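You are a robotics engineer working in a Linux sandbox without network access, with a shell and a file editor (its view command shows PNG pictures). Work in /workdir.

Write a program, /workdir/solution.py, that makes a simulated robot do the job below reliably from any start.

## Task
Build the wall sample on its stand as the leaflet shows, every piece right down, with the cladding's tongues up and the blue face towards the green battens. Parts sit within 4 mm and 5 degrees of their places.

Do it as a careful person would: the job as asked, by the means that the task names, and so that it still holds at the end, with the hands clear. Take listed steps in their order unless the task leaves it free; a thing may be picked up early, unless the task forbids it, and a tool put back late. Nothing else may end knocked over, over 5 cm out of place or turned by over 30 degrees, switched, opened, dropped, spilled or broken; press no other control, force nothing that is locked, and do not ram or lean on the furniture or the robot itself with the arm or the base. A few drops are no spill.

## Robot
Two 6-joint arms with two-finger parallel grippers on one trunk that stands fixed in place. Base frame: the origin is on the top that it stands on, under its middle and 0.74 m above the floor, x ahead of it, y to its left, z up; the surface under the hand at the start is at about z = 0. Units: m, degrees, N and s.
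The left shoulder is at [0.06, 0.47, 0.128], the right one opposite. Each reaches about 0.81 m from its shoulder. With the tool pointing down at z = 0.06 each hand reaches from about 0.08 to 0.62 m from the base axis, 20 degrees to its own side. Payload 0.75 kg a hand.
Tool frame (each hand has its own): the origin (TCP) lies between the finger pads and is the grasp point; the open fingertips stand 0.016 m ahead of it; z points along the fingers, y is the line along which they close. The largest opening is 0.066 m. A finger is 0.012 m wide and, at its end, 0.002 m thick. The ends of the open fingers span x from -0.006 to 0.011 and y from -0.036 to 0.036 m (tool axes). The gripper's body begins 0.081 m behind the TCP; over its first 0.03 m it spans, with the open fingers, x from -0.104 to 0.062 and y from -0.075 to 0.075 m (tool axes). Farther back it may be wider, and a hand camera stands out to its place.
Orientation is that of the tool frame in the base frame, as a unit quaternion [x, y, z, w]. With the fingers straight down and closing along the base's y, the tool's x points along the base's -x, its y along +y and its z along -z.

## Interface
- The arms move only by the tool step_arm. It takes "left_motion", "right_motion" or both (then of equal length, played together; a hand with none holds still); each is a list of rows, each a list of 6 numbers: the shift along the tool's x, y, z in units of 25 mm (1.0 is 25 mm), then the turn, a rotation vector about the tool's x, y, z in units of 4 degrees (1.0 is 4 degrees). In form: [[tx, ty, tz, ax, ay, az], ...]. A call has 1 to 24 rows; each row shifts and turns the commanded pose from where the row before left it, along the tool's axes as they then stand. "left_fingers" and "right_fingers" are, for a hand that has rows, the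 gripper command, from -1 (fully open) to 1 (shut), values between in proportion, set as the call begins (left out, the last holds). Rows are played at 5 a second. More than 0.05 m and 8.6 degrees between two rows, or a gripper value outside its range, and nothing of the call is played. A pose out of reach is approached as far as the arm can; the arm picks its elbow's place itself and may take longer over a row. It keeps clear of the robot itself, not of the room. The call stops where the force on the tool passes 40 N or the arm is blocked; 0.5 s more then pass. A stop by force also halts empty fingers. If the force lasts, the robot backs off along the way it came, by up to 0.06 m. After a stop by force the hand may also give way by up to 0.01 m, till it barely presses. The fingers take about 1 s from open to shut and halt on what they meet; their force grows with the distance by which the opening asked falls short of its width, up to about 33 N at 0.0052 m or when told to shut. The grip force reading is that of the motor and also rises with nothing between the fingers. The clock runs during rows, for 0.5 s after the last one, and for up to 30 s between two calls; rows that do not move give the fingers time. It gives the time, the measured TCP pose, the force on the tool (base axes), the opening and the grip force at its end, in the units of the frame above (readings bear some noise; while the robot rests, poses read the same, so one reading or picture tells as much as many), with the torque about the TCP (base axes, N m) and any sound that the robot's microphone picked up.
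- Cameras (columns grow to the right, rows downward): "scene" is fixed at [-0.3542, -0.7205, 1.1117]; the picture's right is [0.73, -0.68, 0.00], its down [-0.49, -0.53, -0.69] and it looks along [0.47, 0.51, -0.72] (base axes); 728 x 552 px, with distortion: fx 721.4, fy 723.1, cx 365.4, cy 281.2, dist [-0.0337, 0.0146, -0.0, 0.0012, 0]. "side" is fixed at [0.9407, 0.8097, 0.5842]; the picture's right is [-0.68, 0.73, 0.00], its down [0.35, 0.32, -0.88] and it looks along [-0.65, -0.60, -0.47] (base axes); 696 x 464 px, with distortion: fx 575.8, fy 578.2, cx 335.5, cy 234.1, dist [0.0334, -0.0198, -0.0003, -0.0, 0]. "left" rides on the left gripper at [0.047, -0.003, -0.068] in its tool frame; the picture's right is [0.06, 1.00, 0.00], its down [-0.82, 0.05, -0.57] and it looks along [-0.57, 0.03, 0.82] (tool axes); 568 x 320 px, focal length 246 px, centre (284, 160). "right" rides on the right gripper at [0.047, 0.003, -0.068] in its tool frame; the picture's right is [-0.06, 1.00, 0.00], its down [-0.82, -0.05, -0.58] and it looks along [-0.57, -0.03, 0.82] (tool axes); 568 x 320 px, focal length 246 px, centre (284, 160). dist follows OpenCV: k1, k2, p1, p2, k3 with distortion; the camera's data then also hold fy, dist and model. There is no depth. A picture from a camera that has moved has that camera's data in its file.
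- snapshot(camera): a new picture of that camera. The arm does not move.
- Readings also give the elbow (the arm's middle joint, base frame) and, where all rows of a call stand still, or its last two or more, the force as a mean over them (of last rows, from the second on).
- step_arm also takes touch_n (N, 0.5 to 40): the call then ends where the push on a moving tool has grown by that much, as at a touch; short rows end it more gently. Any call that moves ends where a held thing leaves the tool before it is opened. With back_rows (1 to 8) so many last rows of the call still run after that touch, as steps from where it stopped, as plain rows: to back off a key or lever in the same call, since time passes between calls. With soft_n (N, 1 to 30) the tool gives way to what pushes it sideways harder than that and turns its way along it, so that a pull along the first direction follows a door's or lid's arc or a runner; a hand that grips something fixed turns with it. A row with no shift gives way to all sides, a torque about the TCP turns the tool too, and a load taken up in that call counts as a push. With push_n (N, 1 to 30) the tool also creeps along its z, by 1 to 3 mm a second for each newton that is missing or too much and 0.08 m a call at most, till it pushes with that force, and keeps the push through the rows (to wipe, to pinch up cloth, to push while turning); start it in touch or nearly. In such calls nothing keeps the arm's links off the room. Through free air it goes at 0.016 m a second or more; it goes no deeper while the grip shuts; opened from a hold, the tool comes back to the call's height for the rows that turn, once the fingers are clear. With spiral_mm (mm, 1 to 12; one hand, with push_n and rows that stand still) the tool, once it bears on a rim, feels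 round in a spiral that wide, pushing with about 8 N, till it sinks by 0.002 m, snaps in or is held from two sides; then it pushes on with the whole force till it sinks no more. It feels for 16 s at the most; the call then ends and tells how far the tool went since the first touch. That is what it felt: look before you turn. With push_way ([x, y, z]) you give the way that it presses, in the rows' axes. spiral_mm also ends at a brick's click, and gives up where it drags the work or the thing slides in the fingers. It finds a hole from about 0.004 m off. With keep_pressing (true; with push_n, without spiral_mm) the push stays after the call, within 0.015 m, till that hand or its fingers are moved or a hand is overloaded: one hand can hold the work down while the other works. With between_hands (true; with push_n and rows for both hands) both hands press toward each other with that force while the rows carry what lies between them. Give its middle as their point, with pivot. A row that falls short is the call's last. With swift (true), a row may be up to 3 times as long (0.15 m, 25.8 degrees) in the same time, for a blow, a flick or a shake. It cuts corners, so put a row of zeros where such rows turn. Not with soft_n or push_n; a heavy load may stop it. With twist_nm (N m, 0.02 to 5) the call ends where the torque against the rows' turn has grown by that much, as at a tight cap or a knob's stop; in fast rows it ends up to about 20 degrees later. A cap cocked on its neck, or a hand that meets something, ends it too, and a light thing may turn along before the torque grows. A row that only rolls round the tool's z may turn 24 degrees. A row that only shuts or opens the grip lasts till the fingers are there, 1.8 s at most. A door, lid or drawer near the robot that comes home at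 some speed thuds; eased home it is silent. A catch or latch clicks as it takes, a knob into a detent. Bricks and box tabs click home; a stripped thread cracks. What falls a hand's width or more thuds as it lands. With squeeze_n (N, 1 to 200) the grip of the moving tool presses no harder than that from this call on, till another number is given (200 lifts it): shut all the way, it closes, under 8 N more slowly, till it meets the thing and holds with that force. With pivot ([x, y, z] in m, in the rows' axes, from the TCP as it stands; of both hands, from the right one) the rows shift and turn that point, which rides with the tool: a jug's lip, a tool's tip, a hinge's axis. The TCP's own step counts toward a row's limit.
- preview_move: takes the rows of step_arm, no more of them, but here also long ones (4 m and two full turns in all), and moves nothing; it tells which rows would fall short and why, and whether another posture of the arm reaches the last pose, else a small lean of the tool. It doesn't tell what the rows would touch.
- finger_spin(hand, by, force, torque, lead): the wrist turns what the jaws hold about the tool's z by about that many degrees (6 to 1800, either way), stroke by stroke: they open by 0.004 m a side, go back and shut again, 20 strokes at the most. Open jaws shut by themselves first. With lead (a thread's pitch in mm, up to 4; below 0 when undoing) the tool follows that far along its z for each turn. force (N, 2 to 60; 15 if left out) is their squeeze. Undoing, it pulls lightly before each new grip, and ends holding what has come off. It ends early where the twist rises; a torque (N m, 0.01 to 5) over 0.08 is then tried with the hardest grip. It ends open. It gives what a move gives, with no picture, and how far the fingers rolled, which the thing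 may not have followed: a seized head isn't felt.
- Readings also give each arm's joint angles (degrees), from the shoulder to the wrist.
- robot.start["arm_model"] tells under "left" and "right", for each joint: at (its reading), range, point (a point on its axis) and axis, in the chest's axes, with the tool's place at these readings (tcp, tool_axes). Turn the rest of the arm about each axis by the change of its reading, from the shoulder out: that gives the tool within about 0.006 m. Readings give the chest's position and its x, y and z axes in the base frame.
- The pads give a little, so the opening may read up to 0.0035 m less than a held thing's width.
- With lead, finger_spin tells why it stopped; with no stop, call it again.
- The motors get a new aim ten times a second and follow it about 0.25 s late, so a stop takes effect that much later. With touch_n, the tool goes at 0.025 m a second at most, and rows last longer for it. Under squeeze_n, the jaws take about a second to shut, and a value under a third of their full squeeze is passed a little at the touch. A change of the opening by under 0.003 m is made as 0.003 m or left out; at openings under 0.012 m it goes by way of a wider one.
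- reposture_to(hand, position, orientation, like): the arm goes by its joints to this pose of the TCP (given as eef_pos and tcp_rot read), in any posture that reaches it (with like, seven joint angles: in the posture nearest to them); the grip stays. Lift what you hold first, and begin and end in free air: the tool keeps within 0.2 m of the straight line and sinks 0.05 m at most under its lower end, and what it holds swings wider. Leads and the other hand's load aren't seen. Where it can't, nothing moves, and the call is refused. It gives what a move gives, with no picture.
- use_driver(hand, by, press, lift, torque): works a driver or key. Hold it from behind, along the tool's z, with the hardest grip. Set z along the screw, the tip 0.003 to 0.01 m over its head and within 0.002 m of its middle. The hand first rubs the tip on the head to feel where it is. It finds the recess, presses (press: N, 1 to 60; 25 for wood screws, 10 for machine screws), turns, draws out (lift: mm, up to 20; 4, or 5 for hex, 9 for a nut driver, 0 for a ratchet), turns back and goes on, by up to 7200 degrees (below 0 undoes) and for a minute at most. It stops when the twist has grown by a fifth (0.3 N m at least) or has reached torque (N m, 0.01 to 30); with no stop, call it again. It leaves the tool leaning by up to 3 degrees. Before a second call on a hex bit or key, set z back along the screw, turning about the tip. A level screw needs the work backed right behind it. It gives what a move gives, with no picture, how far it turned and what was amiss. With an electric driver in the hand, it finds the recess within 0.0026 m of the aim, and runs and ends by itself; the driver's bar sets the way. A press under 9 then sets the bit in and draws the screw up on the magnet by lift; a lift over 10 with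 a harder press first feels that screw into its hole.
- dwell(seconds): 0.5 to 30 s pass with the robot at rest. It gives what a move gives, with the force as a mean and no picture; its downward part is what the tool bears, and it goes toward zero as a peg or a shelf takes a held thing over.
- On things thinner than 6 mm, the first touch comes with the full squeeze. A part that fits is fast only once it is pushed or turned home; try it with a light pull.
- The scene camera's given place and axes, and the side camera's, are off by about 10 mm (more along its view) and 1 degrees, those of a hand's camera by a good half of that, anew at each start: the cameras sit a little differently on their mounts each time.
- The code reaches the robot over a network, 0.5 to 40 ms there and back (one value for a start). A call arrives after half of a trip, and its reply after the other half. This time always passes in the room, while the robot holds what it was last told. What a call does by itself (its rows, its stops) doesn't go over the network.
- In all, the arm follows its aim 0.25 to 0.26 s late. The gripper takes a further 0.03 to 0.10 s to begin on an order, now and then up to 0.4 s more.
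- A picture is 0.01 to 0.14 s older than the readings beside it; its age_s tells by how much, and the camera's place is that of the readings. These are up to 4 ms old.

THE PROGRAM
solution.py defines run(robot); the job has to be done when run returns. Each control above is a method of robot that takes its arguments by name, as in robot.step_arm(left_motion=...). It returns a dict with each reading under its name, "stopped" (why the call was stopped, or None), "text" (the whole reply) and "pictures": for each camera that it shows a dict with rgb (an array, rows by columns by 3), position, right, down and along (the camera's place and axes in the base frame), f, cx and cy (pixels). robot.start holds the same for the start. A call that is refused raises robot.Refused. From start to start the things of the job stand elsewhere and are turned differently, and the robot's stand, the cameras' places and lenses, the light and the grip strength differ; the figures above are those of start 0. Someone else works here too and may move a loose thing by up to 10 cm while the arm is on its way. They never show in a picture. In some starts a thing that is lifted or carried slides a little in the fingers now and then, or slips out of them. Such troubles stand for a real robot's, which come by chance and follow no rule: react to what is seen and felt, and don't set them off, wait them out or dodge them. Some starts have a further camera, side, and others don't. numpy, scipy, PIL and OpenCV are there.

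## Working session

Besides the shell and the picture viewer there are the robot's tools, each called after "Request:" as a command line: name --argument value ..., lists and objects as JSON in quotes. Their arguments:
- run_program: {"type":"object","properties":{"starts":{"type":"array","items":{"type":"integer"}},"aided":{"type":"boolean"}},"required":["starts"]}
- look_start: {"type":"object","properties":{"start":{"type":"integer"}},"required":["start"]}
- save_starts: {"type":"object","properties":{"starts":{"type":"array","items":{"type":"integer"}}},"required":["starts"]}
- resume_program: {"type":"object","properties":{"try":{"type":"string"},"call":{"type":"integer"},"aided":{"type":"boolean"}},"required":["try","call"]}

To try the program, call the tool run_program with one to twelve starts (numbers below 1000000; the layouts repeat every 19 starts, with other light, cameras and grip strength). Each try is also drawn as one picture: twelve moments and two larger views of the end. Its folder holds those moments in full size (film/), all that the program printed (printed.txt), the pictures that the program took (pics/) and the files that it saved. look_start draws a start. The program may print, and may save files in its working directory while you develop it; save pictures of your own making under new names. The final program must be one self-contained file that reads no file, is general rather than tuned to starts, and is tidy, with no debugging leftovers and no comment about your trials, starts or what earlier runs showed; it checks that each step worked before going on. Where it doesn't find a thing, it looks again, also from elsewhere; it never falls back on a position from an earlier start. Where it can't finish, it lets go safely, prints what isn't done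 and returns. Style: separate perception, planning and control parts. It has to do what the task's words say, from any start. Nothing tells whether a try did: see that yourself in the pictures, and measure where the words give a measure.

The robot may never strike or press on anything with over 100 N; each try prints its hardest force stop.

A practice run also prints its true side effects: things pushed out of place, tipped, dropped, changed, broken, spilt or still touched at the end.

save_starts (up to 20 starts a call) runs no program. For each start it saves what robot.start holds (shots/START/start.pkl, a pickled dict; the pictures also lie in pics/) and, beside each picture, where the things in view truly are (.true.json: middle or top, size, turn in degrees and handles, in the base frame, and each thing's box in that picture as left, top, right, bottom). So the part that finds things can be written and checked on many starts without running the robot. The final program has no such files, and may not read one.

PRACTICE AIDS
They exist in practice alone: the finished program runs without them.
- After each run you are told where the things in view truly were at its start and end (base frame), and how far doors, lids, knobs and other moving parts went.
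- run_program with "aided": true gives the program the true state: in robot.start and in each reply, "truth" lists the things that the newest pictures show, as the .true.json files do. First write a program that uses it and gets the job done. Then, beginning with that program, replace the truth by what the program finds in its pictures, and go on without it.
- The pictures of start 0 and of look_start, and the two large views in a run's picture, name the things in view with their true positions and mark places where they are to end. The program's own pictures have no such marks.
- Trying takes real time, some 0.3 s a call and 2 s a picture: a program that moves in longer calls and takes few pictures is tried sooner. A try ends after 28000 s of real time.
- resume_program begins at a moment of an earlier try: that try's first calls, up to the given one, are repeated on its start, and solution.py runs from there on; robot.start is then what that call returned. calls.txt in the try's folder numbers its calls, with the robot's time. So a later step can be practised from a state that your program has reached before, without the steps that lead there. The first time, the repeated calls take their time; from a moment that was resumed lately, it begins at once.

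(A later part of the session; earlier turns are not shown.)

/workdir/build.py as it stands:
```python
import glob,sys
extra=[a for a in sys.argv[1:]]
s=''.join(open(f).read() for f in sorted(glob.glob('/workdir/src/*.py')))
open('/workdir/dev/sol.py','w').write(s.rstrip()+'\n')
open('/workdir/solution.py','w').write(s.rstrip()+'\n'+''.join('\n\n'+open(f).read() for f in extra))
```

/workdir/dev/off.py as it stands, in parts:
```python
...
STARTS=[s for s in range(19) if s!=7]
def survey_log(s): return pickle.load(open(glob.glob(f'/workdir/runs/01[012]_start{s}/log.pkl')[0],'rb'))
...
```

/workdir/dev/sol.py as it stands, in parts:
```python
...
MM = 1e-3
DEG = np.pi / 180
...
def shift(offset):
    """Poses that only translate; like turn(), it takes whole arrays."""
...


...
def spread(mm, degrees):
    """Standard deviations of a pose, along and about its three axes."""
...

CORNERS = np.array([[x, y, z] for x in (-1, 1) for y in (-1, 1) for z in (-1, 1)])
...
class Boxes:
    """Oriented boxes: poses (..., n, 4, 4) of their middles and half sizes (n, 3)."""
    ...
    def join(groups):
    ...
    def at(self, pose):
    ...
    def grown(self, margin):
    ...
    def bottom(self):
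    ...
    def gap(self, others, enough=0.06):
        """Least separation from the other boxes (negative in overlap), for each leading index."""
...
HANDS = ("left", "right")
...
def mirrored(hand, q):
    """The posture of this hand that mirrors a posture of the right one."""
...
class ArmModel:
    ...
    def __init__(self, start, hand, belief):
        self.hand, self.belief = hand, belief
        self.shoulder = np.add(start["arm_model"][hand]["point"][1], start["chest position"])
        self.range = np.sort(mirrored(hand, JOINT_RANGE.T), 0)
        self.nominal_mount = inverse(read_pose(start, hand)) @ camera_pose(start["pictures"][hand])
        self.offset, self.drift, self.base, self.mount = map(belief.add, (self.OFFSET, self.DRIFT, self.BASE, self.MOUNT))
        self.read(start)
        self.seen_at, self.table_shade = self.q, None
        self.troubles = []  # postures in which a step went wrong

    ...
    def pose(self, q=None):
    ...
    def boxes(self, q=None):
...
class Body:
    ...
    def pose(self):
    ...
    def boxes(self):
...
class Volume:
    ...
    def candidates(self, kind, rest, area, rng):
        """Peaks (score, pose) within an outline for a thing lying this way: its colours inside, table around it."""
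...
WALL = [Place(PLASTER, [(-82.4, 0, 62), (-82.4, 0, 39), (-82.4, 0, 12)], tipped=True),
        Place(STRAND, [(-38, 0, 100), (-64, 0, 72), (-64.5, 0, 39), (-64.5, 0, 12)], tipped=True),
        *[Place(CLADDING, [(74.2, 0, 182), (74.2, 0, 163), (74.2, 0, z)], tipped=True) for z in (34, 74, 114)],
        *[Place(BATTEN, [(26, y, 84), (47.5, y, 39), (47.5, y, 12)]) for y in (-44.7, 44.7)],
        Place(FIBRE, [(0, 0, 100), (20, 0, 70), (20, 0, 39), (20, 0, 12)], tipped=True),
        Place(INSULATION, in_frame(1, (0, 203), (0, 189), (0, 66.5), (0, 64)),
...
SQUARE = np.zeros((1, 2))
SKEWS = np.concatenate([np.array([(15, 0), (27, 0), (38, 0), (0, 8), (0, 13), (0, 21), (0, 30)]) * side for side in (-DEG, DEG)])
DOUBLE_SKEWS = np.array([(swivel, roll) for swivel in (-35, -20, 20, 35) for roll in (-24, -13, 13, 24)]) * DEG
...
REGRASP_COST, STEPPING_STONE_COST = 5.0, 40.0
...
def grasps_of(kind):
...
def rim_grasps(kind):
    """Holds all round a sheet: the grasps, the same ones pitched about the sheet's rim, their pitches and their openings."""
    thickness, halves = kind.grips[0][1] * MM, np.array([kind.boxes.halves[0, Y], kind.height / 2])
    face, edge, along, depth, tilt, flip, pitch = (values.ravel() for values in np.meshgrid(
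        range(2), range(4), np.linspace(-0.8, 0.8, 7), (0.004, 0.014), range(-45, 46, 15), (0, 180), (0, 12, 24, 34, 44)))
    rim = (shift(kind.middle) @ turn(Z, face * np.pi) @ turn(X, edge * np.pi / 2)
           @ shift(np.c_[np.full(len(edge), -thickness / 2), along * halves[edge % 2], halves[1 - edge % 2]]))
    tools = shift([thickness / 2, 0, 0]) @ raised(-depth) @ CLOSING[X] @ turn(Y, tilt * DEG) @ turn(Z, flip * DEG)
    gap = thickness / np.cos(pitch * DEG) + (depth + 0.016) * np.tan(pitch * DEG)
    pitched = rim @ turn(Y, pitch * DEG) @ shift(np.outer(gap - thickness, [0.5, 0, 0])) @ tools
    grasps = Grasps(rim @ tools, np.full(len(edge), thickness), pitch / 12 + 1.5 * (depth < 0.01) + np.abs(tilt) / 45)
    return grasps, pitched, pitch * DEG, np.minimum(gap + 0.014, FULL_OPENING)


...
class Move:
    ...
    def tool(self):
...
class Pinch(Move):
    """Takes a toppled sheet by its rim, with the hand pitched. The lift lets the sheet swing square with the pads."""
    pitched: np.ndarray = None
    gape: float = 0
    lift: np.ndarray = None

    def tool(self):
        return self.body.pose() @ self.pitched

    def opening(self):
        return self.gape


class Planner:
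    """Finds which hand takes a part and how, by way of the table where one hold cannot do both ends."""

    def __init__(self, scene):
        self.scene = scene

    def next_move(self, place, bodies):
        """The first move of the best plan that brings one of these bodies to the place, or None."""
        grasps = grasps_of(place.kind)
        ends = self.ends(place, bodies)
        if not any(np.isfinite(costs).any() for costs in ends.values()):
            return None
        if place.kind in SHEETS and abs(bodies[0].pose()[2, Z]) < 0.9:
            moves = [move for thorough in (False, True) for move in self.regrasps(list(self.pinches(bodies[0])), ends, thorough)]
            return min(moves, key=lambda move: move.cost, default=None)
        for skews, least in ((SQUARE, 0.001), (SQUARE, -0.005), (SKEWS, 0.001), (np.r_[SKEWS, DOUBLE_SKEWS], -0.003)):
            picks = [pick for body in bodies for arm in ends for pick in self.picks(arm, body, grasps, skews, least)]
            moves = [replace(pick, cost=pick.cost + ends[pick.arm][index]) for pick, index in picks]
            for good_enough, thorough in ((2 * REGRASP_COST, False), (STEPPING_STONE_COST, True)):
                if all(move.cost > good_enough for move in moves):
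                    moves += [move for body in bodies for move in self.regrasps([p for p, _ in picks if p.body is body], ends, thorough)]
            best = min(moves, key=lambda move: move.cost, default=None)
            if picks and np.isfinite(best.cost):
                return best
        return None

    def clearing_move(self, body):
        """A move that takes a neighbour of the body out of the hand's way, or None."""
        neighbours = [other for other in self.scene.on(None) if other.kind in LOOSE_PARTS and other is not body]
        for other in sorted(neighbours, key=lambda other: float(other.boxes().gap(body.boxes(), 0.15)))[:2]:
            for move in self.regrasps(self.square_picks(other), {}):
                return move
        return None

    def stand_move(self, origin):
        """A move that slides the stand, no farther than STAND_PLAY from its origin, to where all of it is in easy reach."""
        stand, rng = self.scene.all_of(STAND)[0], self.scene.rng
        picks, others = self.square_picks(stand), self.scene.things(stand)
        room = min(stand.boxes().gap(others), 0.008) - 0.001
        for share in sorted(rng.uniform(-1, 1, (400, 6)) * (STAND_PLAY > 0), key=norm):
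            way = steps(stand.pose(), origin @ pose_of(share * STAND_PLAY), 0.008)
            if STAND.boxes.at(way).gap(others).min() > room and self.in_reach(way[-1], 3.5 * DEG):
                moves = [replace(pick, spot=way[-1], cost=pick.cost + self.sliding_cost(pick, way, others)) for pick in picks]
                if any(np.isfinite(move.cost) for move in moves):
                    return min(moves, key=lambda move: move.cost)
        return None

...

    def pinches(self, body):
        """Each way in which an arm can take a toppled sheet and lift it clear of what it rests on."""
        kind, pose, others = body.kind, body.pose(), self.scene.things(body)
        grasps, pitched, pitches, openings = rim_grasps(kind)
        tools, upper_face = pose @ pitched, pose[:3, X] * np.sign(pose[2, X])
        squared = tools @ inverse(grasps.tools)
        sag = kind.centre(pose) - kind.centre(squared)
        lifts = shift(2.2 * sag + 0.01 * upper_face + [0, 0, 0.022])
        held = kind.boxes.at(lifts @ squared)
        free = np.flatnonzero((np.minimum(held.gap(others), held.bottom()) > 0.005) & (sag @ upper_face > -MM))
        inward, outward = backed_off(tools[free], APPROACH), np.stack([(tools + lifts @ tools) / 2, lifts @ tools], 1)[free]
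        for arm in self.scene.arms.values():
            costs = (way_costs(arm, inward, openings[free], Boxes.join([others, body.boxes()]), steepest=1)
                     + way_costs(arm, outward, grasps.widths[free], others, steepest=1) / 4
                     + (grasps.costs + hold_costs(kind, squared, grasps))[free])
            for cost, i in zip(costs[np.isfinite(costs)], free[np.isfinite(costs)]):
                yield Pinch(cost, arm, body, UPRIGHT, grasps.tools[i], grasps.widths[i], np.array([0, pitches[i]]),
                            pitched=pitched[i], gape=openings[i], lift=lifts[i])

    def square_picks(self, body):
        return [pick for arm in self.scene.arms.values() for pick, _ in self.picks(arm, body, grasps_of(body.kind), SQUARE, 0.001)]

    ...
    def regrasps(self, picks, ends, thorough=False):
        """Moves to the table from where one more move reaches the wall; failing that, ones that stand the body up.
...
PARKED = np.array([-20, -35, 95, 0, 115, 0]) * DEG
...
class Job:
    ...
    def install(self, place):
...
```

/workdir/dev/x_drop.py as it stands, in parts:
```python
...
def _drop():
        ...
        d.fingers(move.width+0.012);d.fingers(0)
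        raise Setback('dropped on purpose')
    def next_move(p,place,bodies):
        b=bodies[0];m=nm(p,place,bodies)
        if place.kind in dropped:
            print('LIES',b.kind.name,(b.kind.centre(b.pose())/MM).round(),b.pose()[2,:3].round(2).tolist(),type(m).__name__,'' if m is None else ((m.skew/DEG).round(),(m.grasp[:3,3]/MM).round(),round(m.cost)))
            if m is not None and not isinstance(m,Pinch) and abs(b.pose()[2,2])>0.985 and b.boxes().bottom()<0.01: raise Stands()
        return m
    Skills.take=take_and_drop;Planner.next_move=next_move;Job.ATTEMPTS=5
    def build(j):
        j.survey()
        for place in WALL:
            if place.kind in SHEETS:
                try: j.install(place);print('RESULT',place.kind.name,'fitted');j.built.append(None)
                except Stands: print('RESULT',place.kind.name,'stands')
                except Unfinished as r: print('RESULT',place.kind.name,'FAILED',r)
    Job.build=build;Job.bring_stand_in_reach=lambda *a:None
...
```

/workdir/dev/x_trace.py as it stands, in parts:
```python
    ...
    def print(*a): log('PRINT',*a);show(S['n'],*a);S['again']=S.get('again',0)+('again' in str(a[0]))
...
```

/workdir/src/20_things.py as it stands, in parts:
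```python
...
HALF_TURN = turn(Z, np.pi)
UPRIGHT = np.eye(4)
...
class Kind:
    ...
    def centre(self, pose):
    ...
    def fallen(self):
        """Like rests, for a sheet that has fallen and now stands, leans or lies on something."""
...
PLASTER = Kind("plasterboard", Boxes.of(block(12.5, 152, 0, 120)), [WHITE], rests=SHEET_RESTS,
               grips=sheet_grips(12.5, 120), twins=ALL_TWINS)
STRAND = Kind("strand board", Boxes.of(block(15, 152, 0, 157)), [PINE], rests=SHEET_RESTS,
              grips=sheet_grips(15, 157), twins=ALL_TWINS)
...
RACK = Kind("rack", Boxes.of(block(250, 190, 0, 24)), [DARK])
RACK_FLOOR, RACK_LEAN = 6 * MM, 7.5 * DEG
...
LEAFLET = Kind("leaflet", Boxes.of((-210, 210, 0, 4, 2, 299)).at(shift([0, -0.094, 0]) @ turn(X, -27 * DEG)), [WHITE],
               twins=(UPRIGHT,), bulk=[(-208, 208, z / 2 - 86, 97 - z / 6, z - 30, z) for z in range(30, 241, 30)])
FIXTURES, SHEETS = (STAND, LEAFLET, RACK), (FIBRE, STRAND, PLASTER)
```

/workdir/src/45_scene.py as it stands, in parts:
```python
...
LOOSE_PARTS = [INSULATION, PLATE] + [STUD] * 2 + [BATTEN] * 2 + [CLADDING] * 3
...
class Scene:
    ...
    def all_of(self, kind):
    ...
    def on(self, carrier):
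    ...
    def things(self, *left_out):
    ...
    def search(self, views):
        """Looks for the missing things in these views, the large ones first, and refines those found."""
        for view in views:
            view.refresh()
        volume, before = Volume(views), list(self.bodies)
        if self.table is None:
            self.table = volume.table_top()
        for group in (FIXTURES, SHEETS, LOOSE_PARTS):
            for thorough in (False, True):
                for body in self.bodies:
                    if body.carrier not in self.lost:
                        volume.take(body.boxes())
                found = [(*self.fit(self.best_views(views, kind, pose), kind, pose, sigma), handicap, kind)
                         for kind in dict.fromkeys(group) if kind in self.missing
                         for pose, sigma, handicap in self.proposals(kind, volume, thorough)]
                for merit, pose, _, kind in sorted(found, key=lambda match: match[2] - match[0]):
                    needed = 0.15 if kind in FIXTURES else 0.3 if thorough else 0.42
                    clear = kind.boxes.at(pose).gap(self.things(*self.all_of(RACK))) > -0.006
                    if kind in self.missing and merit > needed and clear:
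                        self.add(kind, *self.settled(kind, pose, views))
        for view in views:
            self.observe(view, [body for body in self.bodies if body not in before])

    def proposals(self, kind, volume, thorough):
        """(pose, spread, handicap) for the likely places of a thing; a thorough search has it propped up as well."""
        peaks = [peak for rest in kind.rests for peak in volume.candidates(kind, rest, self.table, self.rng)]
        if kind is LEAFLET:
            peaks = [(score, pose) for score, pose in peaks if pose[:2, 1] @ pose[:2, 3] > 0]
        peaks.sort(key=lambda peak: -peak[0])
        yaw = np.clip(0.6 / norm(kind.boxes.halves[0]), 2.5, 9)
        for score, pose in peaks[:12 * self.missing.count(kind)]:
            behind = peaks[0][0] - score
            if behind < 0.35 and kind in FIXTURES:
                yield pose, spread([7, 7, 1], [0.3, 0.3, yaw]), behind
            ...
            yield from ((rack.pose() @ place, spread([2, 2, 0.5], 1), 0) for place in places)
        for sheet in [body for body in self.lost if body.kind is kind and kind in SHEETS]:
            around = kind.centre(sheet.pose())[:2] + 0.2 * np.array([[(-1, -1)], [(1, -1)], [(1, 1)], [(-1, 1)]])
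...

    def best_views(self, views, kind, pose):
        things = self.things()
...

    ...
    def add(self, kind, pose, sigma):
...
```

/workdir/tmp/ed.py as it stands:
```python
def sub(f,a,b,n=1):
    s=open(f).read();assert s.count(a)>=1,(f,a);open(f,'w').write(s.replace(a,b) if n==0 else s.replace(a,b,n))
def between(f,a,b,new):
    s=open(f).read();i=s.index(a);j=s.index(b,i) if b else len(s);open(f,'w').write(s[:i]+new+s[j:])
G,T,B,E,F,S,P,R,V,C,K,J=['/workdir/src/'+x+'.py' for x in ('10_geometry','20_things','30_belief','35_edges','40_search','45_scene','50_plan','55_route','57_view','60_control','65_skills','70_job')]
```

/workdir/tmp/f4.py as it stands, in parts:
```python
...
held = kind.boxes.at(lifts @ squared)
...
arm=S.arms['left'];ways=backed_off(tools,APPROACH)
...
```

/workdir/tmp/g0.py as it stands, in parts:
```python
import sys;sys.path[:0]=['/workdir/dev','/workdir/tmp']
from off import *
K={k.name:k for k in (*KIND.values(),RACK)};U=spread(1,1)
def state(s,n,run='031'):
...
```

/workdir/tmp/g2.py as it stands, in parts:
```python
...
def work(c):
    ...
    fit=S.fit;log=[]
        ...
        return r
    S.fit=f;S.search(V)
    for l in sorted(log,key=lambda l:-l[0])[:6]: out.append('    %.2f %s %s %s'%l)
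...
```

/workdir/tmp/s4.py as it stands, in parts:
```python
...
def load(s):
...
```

```bash
cd /workdir/tmp && sed -i 's/S.fit=f;S.search(V)/S.fit=f;S.search(V);del S.fit/' g2.py && python3 g2.py
```

```text
200 83 plasterboard missing ['plasterboard']
    0.67 [286.19 250.63  84.58] [ 0. -0.  1.] 7.0
    0.67 [286.18 250.63  84.59] [ 0. -0.  1.] 4.0
    0.38 [286.33 250.44  66.94] [-0.03  0.01  1.  ] 4.0
    0.38 [292.3  227.72  83.93] [ 0.35 -0.07  0.93] 7.0
    0.37 [292.31 231.64  74.46] [ 0.27  0.96 -0.08] 7.0
    0.33 [286.15 250.49  59.88] [-0.04  0.02  1.  ] 4.0
    far 0.30 [315.88 238.99  86.34] [0.19 0.01 0.98] 7.0
  => [286.07 250.73  85.28] [ 0. -0.  1.] truth [([0.285, 0.25, 0.084], 0)] 8 views 17s
201 85 plasterboard missing ['plasterboard']
    0.46 [294.17 185.67  79.78] [-0.08  1.   -0.04] 4.0
    0.45 [295.54 186.79  92.46] [-0.08  1.   -0.03] 4.0
    0.45 [295.37 186.9   92.43] [-0.08  1.   -0.04] 7.0
    0.43 [295.26 185.99  83.03] [-0.08  1.   -0.02] 4.0
    0.40 [281.33 202.05  85.99] [0.19 0.01 0.98] 7.0
    0.29 [558.95 111.3   63.  ] [-0.03  0.01  1.  ] 5.0
    far 0.29 [558.95 111.3   63.  ] [-0.03  0.01  1.  ] 5.0
  => [292.14 185.56  79.83] [-0.08  1.   -0.03] truth [([0.285, 0.191, 0.084], 0)] 8 views 17s
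203 84 plasterboard missing ['plasterboard']
    0.43 [ 554.53 -220.05   90.78] [ 0.    1.   -0.08] 7.0
    0.43 [ 554.29 -220.37   90.91] [ 0.    1.   -0.08] 4.0
    0.42 [ 558.68 -219.52   86.83] [-0.01  1.   -0.07] 4.0
    0.38 [ 565.49 -218.01   80.9 ] [-0.03  1.   -0.07] 4.0
    0.35 [ 568.62 -215.85   94.97] [ 0.05 -0.05  1.  ] 7.0
    0.35 [ 568.44 -217.41   78.47] [-0.04  1.   -0.06] 5.0
    far 0.43 [ 554.53 -220.05   90.78] [ 0.    1.   -0.08] 7.0
  => [ 558.32 -219.51   86.88] [-0.01  1.   -0.07] truth [([0.284, 0.154, 0.084], 0)] 8 views 24s
205 85 plasterboard missing ['plasterboard']
    0.66 [287.38 387.07  85.42] [ 0. -0.  1.] 7.0
    0.66 [287.37 386.91  85.38] [-0. -0.  1.] 4.0
    0.55 [287.89 392.94  85.69] [ 0.1  -0.01  0.99] 7.0
    0.46 [289.33 395.38  67.66] [-0.04  0.02  1.  ] 4.0
    0.43 [287.79 388.44  60.26] [-0.  0.  1.] 4.0
    0.43 [287.84 388.56  60.03] [-0.  0.  1.] 4.0
    far 0.26 [294.07 436.32  64.94] [ 0.12 -0.02  0.99] 2.0
  => [287.5  386.76  86.15] [-0. -0.  1.] truth [([0.284, 0.386, 0.084], 0)] 8 views 13s
209 87 plasterboard missing ['plasterboard']
    0.52 [279.94 342.91  71.75] [ 0.49 -0.01  0.87] 4.0
    0.52 [279.93 342.96  71.72] [ 0.49 -0.01  0.87] 7.0
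    0.47 [279.56 337.89  63.47] [0.51 0.   0.86] 4.0
    0.42 [280.   306.04  65.86] [ 0.03 -0.    1.  ] 2.0
    0.42 [279.66 308.92  64.99] [-0.09  0.    1.  ] 2.0
    0.38 [279.26 341.89  56.97] [0.52 0.01 0.85] 4.0
    far 0.42 [280.   306.04  65.86] [ 0.03 -0.    1.  ] 2.0
  => [280.02 343.06  71.97] [ 0.5  -0.01  0.87] truth [([0.285, 0.343, 0.07], 30)] 8 views 15s
211 86 plasterboard missing ['plasterboard']
    0.74 [273.55 343.28  74.65] [0.56 0.02 0.83] 7.0
    0.74 [273.55 343.28  74.68] [0.56 0.02 0.83] 4.0
    0.74 [273.55 343.29  74.58] [0.56 0.02 0.83] 7.0
    0.73 [273.51 343.43  74.67] [0.56 0.02 0.83] 7.0
    0.56 [256.64 349.21  59.41] [ 0.52  0.85 -0.03] 7.0
    0.54 [256.63 349.27  59.32] [ 0.52  0.85 -0.02] 7.0
    far 0.43 [299.74 348.66  58.05] [ 0.52  0.85 -0.01] 7.0
  => [273.26 343.82  75.91] [0.56 0.02 0.83] truth [([0.271, 0.345, 0.075], 34)] 8 views 15s
212 85 plasterboard missing ['plasterboard']
    0.66 [285.98 296.94  69.41] [ 0.53 -0.    0.85] 7.0
    0.66 [286.05 296.89  69.36] [ 0.53 -0.    0.85] 4.0
    0.49 [286.59 299.64  70.76] [0.45 0.02 0.89] 7.0
    0.47 [287.42 307.03  63.54] [ 0.72 -0.03  0.7 ] 7.0
    0.46 [288.1  307.36  61.78] [0.53 0.02 0.84] 4.0
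    0.40 [531.98 102.07  79.26] [-0.07  1.   -0.04] 5.0
    far 0.40 [531.98 102.07  79.26] [-0.07  1.   -0.04] 5.0
  => [285.83 296.81  69.73] [ 0.53 -0.    0.85] truth [([0.284, 0.299, 0.069], 32)] 8 views 13s
214 86 plasterboard missing ['plasterboard']
    0.72 [282.26 388.69  84.36] [-0.01  0.    1.  ] 7.0
    0.72 [282.25 388.66  84.37] [-0.01  0.    1.  ] 4.0
    0.58 [283.16 394.18  84.8 ] [0.09 0.01 1.  ] 7.0
    0.52 [284.25 411.67  87.65] [0.37 0.02 0.93] 7.0
    0.44 [283.38 397.67  66.76] [-0.03 -0.03  1.  ] 4.0
    0.39 [282.42 389.9   60.03] [-0.  0.  1.] 4.0
    far 0.31 [287.15 432.11  65.44] [ 0.12 -0.01  0.99] 2.0
  => [281.8  389.17  84.56] [0. 0. 1.] truth [([0.284, 0.391, 0.084], 0)] 8 views 14s
```

```bash
cd /workdir/tmp && cat > g3.py <<'E'
from g0 import *
for s,n in ((200,103),(201,105),(203,241),(214,103)):
    for m in (n,n+4,-n):
        S=state(s,m)['scene'];b=[b for b in S.bodies+S.lost if b.kind is PLASTER][0]
        if b.pose()[0,3]>0.45: print(s,PLASTER.centre(b.pose())/MM,b.boxes().gap(S.all_of(LEAFLET)[0].boxes())/MM);break
from s4 import load
S=load(203084);b=S.all_of(PLASTER)[0];print(b.boxes().gap(S.all_of(LEAFLET)[0].boxes())/MM)
print([round(float(load(s).all_of(PLASTER)[0].boxes().gap(load(s).all_of(LEAFLET)[0].boxes(),0.3)/MM)) for s in STARTS if load(s).all_of(LEAFLET)])
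E
python3 g3.py
```

```text
200 [561.54   8.25  83.9 ] -7.504330767760754
201 [564.8  191.68  83.84] -4.508420159863663
203 [569.58 -26.46  82.21] -11.990203007684975
214 [537.93 235.3   83.93] -6.7232481667474575
-4.435961039316282
[203, 182, 195, 153, 212, 196, 186, 179, 206, 197, 198, 210, 201, 181, 131, 199, 181, 209]
```

```bash
cd /workdir/tmp && cat > e33.py <<'E'
from ed import *
between(S,"        for sheet in [body for body in self.lost if body.kind is kind","    def best_views(self",'''        if kind in SHEETS and any(body.kind is kind for body in self.lost):
            yield from ((pose, spread(6, [5, 5, 6]), 0.02) for pose in self.landings(kind, volume))

    def landings(self, kind, volume):
        """Where a sheet that was lost may have come down: near that spot, or on the rack."""
        spots = np.array([body.pose()[:2, 3] for body in self.lost + self.bodies if body.kind in (kind, RACK)], np.float32)
        around = cv2.convexHull((spots[:, None] + 0.2 * CORNERS[:, :2]).reshape(-1, 2).astype(np.float32))
        peaks = [peak for rest in kind.fallen() for peak in volume.candidates(kind, rest, around, self.rng)]
        across = shift(np.outer(np.arange(-0.11, 0.111, 0.008), [1, 0, 0]) + [0, 0, RACK.height])
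        return ([pose for _, pose in sorted(peaks, key=lambda peak: -peak[0])[:70]]
                + [rack.pose() @ place @ side for rack in self.all_of(RACK) for place in across for side in (UPRIGHT, HALF_TURN)])

    def has_room(self, kind, pose):
        """Whether a thing can be there. The leaflet's white panels would pass for plasterboard, so that must be clear of it."""
        leaflets = [leaflet.boxes().grown(0.015) for leaflet in self.all_of(LEAFLET) if kind is PLASTER]
        return kind.boxes.at(pose).gap(Boxes.join([self.things(*self.all_of(RACK)), *leaflets])) > -0.006

''')
sub(S,'''                    clear = kind.boxes.at(pose).gap(self.things(*self.all_of(RACK))) > -0.006
                    if kind in self.missing and merit > needed and clear:''','''                    if kind in self.missing and merit > needed and self.has_room(kind, pose):''')
sub(P,'''    def pinches(self, body):
        """Each way in which an arm can take a toppled sheet and lift it clear of what it rests on."""
        kind, pose, others = body.kind, body.pose(), self.scene.things(body)''','''    def pinches(self, body, *left_out):
        """Each way in which an arm can take a fallen sheet and lift it clear of what it rests on."""
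        kind, pose, others = body.kind, body.pose(), self.scene.things(body, *left_out)''')
sub(P,'''        tools, upper_face = pose @ pitched, pose[:3, X] * np.sign(pose[2, X])''','''        tools, upper_face = pose @ pitched, pose[:3, X] * pose[2, X]''')
sub(P,'''        lifts = shift(2.2 * sag + 0.01 * upper_face + [0, 0, 0.022])''','''        lifts = shift(2.2 * sag + 0.012 * upper_face + [0, 0, 0.026])''')
sub(P,'''Takes a toppled sheet''','''Takes a fallen sheet''')
E
python3 e33.py; sed -i 's/for o in Pool(2).imap(work,\[.*\]): print/for o in Pool(2).imap(work,[(201,85,105,p),(203,84,103,p),(209,87,105,p),(212,226,244,"strand board")]): print/' g2.py; python3 g2.py; cat > g4.py <<'E'
from g0 import *
from s4 import load
def work(c):
    S=load(c[0]);S.lost=[];kind=K[c[1]];P=Planner(S);b=S.all_of(kind)[0];out=[f'{c} {kind.centre(b.pose())/MM} {b.pose()[2,:3]}']
    for a in S.arms.values(): a.q=mirrored(a.hand,PARKED)
    def rep(name,*lo):
        ps=sorted(P.pinches(b,*lo),key=lambda p:p.cost)
        out.append(f'   {name}: {len(ps)} '+(f'{ps[0].arm.hand} {ps[0].cost:.0f} pitch {ps[0].skew[1]/DEG:.0f} {ps[0].grasp[:3,3]/MM} {ps[0].tool()[:3,2]}' if ps else ''))
    m=P.next_move([p for p in WALL if p.kind is kind][0],[b]);out.append(f'   next {m and (type(m).__name__,round(m.cost),m.skew/DEG)}')
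    rep('all')
    nb=sorted([o for o in S.on(None) if o is not b and o.kind not in FIXTURES],key=lambda o:float(o.boxes().gap(b.boxes(),.2)))[:3]
    for o in nb: rep(f'-{o.kind.name} gap {o.boxes().gap(b.boxes(),.2)/MM:.0f}',o)
    rep('-both',*nb[1:])
    return '\n'.join(out)
from multiprocessing import Pool
p='plasterboard'
for o in Pool(2).imap(work,[(200083,p),(201085,p),(203084,p),(205085,p),(214086,p),(209087,p),(211086,p),(212085,p),(212226,'strand board')]): print(o,flush=True)
E
python3 g4.py
```

```text
201 85 plasterboard missing ['plasterboard']
    0.67 [282.32 186.12  84.92] [-0.08 -0.01  1.  ] 6.0
    0.67 [282.32 186.12  84.93] [0.08 0.01 1.  ] 6.0
    0.67 [282.31 186.11  84.94] [-0.08 -0.01  1.  ] 4.0
    0.66 [280.69 186.13  84.67] [ 0.08 -0.02  1.  ] 6.0
    0.66 [280.68 186.13  84.67] [-0.08  0.02  1.  ] 6.0
    0.65 [280.6  186.05  84.61] [-0.08  0.02  1.  ] 6.0
    far 0.29 [558.95 111.3   63.  ] [-0.03  0.01  1.  ] 5.0
  => [281.59 185.75  86.56] [-0.07 -0.01  1.  ] truth [([0.285, 0.191, 0.084], 0)] 8 views 25s
203 84 plasterboard missing ['plasterboard']
    0.59 [282.26 154.61  84.21] [-0. -0.  1.] 6.0
    0.59 [282.26 154.61  84.21] [0. 0. 1.] 6.0
    0.59 [282.25 154.59  84.21] [0. 0. 1.] 6.0
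    0.59 [282.25 154.59  84.21] [-0. -0.  1.] 6.0
    0.59 [282.25 154.57  84.22] [-0. -0.  1.] 6.0
    0.59 [282.25 154.56  84.23] [0. 0. 1.] 6.0
    far 0.35 [ 568.44 -217.41   78.47] [-0.04  1.   -0.06] 5.0
  => [282.03 154.51  84.4 ] [ 0. -0.  1.] truth [([0.284, 0.154, 0.084], 0)] 8 views 25s
209 87 plasterboard missing ['plasterboard']
    0.52 [279.91 342.92  71.65] [ 0.49 -0.01  0.87] 4.0
    0.45 [280.07 341.19  67.33] [ 0.54 -0.02  0.84] 6.0
    0.45 [279.34 336.22  55.45] [0.58 0.   0.81] 4.0
    0.45 [279.48 338.83  63.37] [ 0.53 -0.    0.85] 4.0
    0.44 [280.37 336.71  69.32] [ 0.61 -0.01  0.79] 6.0
    0.44 [279.82 341.57  68.22] [ 0.54 -0.02  0.84] 6.0
    far 0.42 [280.   306.04  65.86] [ 0.03 -0.    1.  ] 2.0
  => [280.02 343.08  71.96] [ 0.5  -0.01  0.87] truth [([0.285, 0.343, 0.07], 30)] 8 views 21s
212 226 strand board missing ['strand board']
    0.69 [294.19 432.32  30.29] [ 0.97 -0.05  0.24] 4.0
    0.69 [294.19 432.34  30.15] [ 0.97 -0.05  0.24] 4.0
    0.69 [294.2  432.33  30.24] [ 0.97 -0.05  0.24] 6.0
    0.69 [294.16 432.33  30.28] [ 0.97 -0.05  0.24] 6.0
    0.69 [294.05 432.2   31.13] [ 0.97 -0.05  0.24] 4.0
    0.67 [294.05 432.46  30.15] [ 0.97 -0.05  0.24] 6.0
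  => [293.98 432.5   30.68] [ 0.97 -0.05  0.24] truth [] 9 views 26s
(200083, 'plasterboard') [286.07 250.73  85.28] [ 0. -0.  1.]
   next None
   all: 8 left 7 pitch 12 [  0.   0. 116.] [ 0.   -0.21 -0.98]
   -fibre board gap 24: 774 left 1 pitch 0 [  0.   0. 106.] [ 0.  0. -1.]
   -strand board gap 65: 89 left 5 pitch 24 [  0.   0. 116.] [ 0.   -0.41 -0.91]
   -batten gap 80: 10 left 7 pitch 12 [  0.   0. 116.] [ 0.   -0.21 -0.98]
   -both: 122 left 5 pitch 24 [  0.   0. 116.] [ 0.   -0.41 -0.91]
(201085, 'plasterboard') [281.59 185.75  86.56] [-0.07 -0.01  1.  ]
   next ('Move', 10, array([0., 0.]))
   all: 33 left 5 pitch 12 [  0.   0. 116.] [ 0.01  0.13 -0.99]
   -strand board gap 24: 572 left 1 pitch 0 [  0.   0. 106.] [ 0.   -0.08 -1.  ]
   -fibre board gap 53: 193 left 5 pitch 24 [  0.   0. 106.] [ 0.01  0.34 -0.94]
   -stud gap 91: 33 left 5 pitch 12 [  0.   0. 116.] [ 0.01  0.13 -0.99]
   -both: 194 left 5 pitch 24 [  0.   0. 106.] [ 0.01  0.34 -0.94]
(203084, 'plasterboard') [282.03 154.51  84.4 ] [ 0. -0.  1.]
   next ('Move', 11, array([0., 0.]))
   all: 67 left 5 pitch 12 [  0.   0. 106.] [ 0.   -0.21 -0.98]
   -fibre board gap 26: 846 left 1 pitch 0 [  0.   0. 106.] [-0. -0. -1.]
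   -strand board gap 61: 330 left 5 pitch 24 [  0.   0. 106.] [ 0.   -0.41 -0.91]
   -stud gap 104: 67 left 5 pitch 12 [  0.   0. 106.] [ 0.   -0.21 -0.98]
   -both: 330 left 5 pitch 24 [  0.   0. 106.] [ 0.   -0.41 -0.91]
(205085, 'plasterboard') [287.5  386.76  86.15] [-0. -0.  1.]
   next None
   all: 0 
   -strand board gap 12: 561 left 1 pitch 0 [  0.   0. 106.] [ 0. -0. -1.]
   -fibre board gap 57: 0 
   -batten gap 85: 0 
   -both: 0 
(214086, 'plasterboard') [281.8  389.17  84.56] [0. 0. 1.]
   next None
   all: 0 
   -strand board gap 7: 563 left 1 pitch 0 [  0.   0. 106.] [-0.  0. -1.]
   -fibre board gap 63: 0 
   -batten gap 127: 0 
   -both: 0 
(209087, 'plasterboard') [280.02 343.08  71.96] [ 0.5  -0.01  0.87]
   next None
   all: 0 
   -fibre board gap 6: 749 left 2 pitch 0 [  0.   0. 106.] [ 0.    0.5  -0.87]
   -strand board gap 47: 16 left 12 pitch 44 [  0. -72.  76.] [-0.5  -0.07 -0.86]
   -batten gap 153: 0 
   -both: 16 left 12 pitch 44 [  0. -72.  76.] [-0.5  -0.07 -0.86]
(211086, 'plasterboard') [273.26 343.82  75.91] [0.56 0.02 0.83]
   next None
   all: 0 
   -fibre board gap 7: 474 left 2 pitch 0 [  0.   0. 106.] [-0.02  0.56 -0.83]
   -strand board gap 31: 21 left 11 pitch 24 [  0. -62.  12.] [-0.81 -0.01 -0.59]
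   -batten gap 170: 0 
   -both: 21 left 11 pitch 24 [  0. -62.  12.] [-0.81 -0.01 -0.59]
(212085, 'plasterboard') [285.83 296.81  69.73] [ 0.53 -0.    0.85]
   next None
   all: 0 
   -strand board gap 3: 505 left 2 pitch 0 [  0.   0. 106.] [-0.   -0.53 -0.85]
   -fibre board gap 42: 2 left 13 pitch 44 [  0. -72.  76.] [ 0.51  0.04 -0.86]
   -batten gap 87: 0 
   -both: 2 left 13 pitch 44 [  0. -72.  76.] [ 0.51  0.04 -0.86]
(212226, 'strand board') [293.98 432.5   30.68] [ 0.97 -0.05  0.24]
   next None
   all: 0 
   -plasterboard gap 50: 0 
   -fibre board gap 122: 0 
   -batten gap 190: 0 
   -both: 0 
```

```bash
cd /workdir/tmp && cat > e34.py <<'E'
from ed import *
between(P,"    def next_move(self, place, bodies):","    def stand_move(self",'''    def next_move(self, place, bodies):
        """The first move of the best plan that brings one of these bodies to the place, or None."""
        ends = self.ends(place, bodies)
        if not any(np.isfinite(costs).any() for costs in ends.values()):
            return None
        move = None if is_toppled(bodies[0]) else self.plain_move(bodies, ends)
        if move is not None or place.kind not in SHEETS:
            return move
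        pinches = list(self.pinches(bodies[0]))
        moves = [move for thorough in (False, True) for move in self.regrasps(pinches, ends, thorough)]
        return min(moves, key=lambda move: move.cost, default=None)

    def plain_move(self, bodies, ends):
        """The best move with one of the kind's own grasps: square and with room to spare where that can be, or None."""
        grasps = grasps_of(bodies[0].kind)
        for skews, least in ((SQUARE, 0.001), (SQUARE, -0.005), (SKEWS, 0.001), (np.r_[SKEWS, DOUBLE_SKEWS], -0.003)):
            picks = [pick for body in bodies for arm in ends for pick in self.picks(arm, body, grasps, skews, least)]
            moves = [replace(pick, cost=pick.cost + ends[pick.arm][index]) for pick, index in picks]
            for good_enough, thorough in ((2 * REGRASP_COST, False), (STEPPING_STONE_COST, True)):
                if all(move.cost > good_enough for move in moves):
                    moves += [move for body in bodies for move in self.regrasps([p for p, _ in picks if p.body is body], ends, thorough)]
            best = min(moves, key=lambda move: move.cost, default=None)
            if picks and np.isfinite(best.cost):
                return best
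        return None

    def clearing_move(self, body):
        """A move that takes a neighbour of the body out of the hand's way, but not one that it leans on, or None."""
        movable = [*LOOSE_PARTS, *SHEETS] if body.kind in SHEETS else LOOSE_PARTS
        gaps = {other: float(other.boxes().gap(body.boxes(), 0.15)) for other in self.scene.on(None) if other.kind in movable and other is not body}
        for other in sorted((other for other in gaps if gaps[other] > 0.012 or not is_toppled(body)), key=gaps.get)[:2]:
            picks = self.square_picks(other) or (list(self.pinches(other)) if other.kind in SHEETS else [])
            for move in self.regrasps(picks, {}):
                return move
        return None

''')
sub(P,'''class Planner:''','''def is_toppled(body):
    return body.kind in SHEETS and abs(body.pose()[2, Z]) < 0.9


class Planner:''')
sub(P,'''def pinches(self, body, *left_out):''','''def pinches(self, body):''')
sub(P,'''self.scene.things(body, *left_out)''','''self.scene.things(body)''')
sub(P,'''(0, 12, 24, 34, 44)''','''(0, 12, 24, 34, 44, 53)''')
sub(P,'''pitch / 12 + 1.5''','''(pitch / 20) ** 2 + 1.5''')
E
python3 e34.py; cat > g5.py <<'E'
import sys;sys.path[:0]=['/workdir/dev','/workdir/tmp']
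import mock
from mock import *
from g0 import K
def one(c):
    n,name=c;lay=(157 if n==1157 else n//1000)%19;sl=survey_log(lay);mock.survey_log=lambda s:sl
    ld=mock.load
    def load2(s):
        S=ld(s);sh={h:np.add(sl['start']['arm_model'][h]['point'][1],sl['start']['chest position']) for h in HANDS}
        for h,a in S.arms.items(): a.belief.mean[a.base]+=a.shoulder-sh[h];a.shoulder=sh[h]
        return S
    mock.load=load2
    def build(j):
        j.built.append(0)
        for p in WALL:
            if p.kind in SHEETS and SHEETS.index(p.kind)<=SHEETS.index(K[name]): j.install(p)
    Job.build=build
    return work(n,True)
from multiprocessing import Pool
p='plasterboard'
for o in Pool(2,maxtasksperchild=1).imap(one,[(200083,p),(205085,p),(214086,p),(209087,p),(211086,p),(212085,p),(212226,'strand board'),(1157,'strand board')]): print(o,flush=True)
E
python3 g5.py
```

```text
200083: pl.L12@24=17~[ 0. 12.] pl.L12@0=1 [0.8-12] st.L15@7=2 [1.3-12] fi.L22@21=3 [0.7-12] calls 126 rows 872 pics 71 31s
205085: st.L15@81=67~[ 0. 44.] pl.L12@0=1 [0.9+12] st.L15@21=2 [1.3+12] fi.L22@7=0 [1.3+12] calls 128 rows 841 pics 74 36s
214086: st.L15@60=69~[ 0. 34.] pl.L12@0=1 [0.9-12] st.L15@7=1 [1.4-12] fi.L22@0=1 [0.8-12] calls 124 rows 819 pics 74 29s
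209087: st.L15@1=59 pl.L12@15=30~[ 0. 44.] pl.L12@0=0 [0.9+12] st.L15@7=1 [1.0+12] fi.L22@15=2 [0.8+12] calls 147 rows 949 pics 80 20s
211086: st.L15@31=58 pl.L12@16=31~[ 0. 53.] pl.L12@7=0 [0.9+12] st.L15@30=3 [1.0+12] fi.L22@6=0 [1.0+12] calls 154 rows 992 pics 82 19s
212085: fi.L22@14=57 pl.L12@13=32~[ 0. 44.] pl.L12@7=0 [0.9-12] st.L15@8=2 [1.1-12] fi.L22@7=5 [0.7-12] calls 161 rows 1168 pics 80 23s
212226: pl.L12@29=62 pl.L12@7=61 fi.L22@14=65 fi.L22@45=63 FAIL Unfinished('the strand board could not be fitted') calls 71 rows 399 pics 36 46s
1157: (gap 60/7/7) st.L15@22=35~[ 0. 44.] st.L15@7=1 [1.2-12] fi.L22@6=1 [0.8-12] calls 91 rows 547 pics 52 14s
```

```bash
cd /workdir/tmp && cat > e35.py <<'E'
from ed import *
sub(P,'''            picks = self.square_picks(other) or (list(self.pinches(other)) if other.kind in SHEETS else [])
            for move in self.regrasps(picks, {}):''','''            for move in self.regrasps(self.square_picks(other) or self.square_picks(other, -0.005), {}):''')
sub(P,'''    def square_picks(self, body):
        return [pick for arm in self.scene.arms.values() for pick, _ in self.picks(arm, body, grasps_of(body.kind), SQUARE, 0.001)]''','''    def square_picks(self, body, least=0.001):
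        return [pick for arm in self.scene.arms.values() for pick, _ in self.picks(arm, body, grasps_of(body.kind), SQUARE, least)]''')
sub(P,'''        free = np.flatnonzero((np.minimum(held.gap(others), held.bottom()) > 0.005) & (sag @ upper_face > -MM))
''','''        in_slot = body.boxes().gap(others) < -0.014
        free = np.flatnonzero((np.minimum(held.gap(others), held.bottom()) > 0.005) & (sag @ upper_face > -MM)
                              & (pitches < (2 * RACK_LEAN if in_slot else np.inf)))
''')
E
python3 e35.py; sed -i "s/\[(200083,p),.*\]): print/[(205085,p),(214086,p),(209087,p),(211086,p)]): print/" g5.py; python3 g5.py
cd .. && sed -i "s/Job.ATTEMPTS=5/Job.ATTEMPTS=7/; s/'520'/'560'/" dev/x_drop.py && python3 build.py dev/x_trace.py dev/x_drop.py
```

```text
205085: st.L15@10=64 pl.L12@0=1 [0.9+12] st.L15@7=1 [1.3+12] fi.L22@7=0 [1.4+12] calls 128 rows 828 pics 74 37s
214086: st.L15@8=71 pl.L12@0=1 [0.9-12] st.L15@7=1 [1.3-12] fi.L22@0=1 [0.8-12] calls 125 rows 827 pics 74 36s
209087: st.L15@1=59 pl.L12@15=30~[ 0. 44.] pl.L12@0=0 [0.9+12] st.L15@7=1 [1.0+12] fi.L22@15=2 [0.8+12] calls 147 rows 949 pics 80 30s
211086: st.L15@31=58 pl.L12@16=31~[ 0. 53.] pl.L12@7=0 [0.9+12] st.L15@30=3 [1.0+12] fi.L22@6=0 [1.0+12] calls 154 rows 992 pics 82 26s
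```

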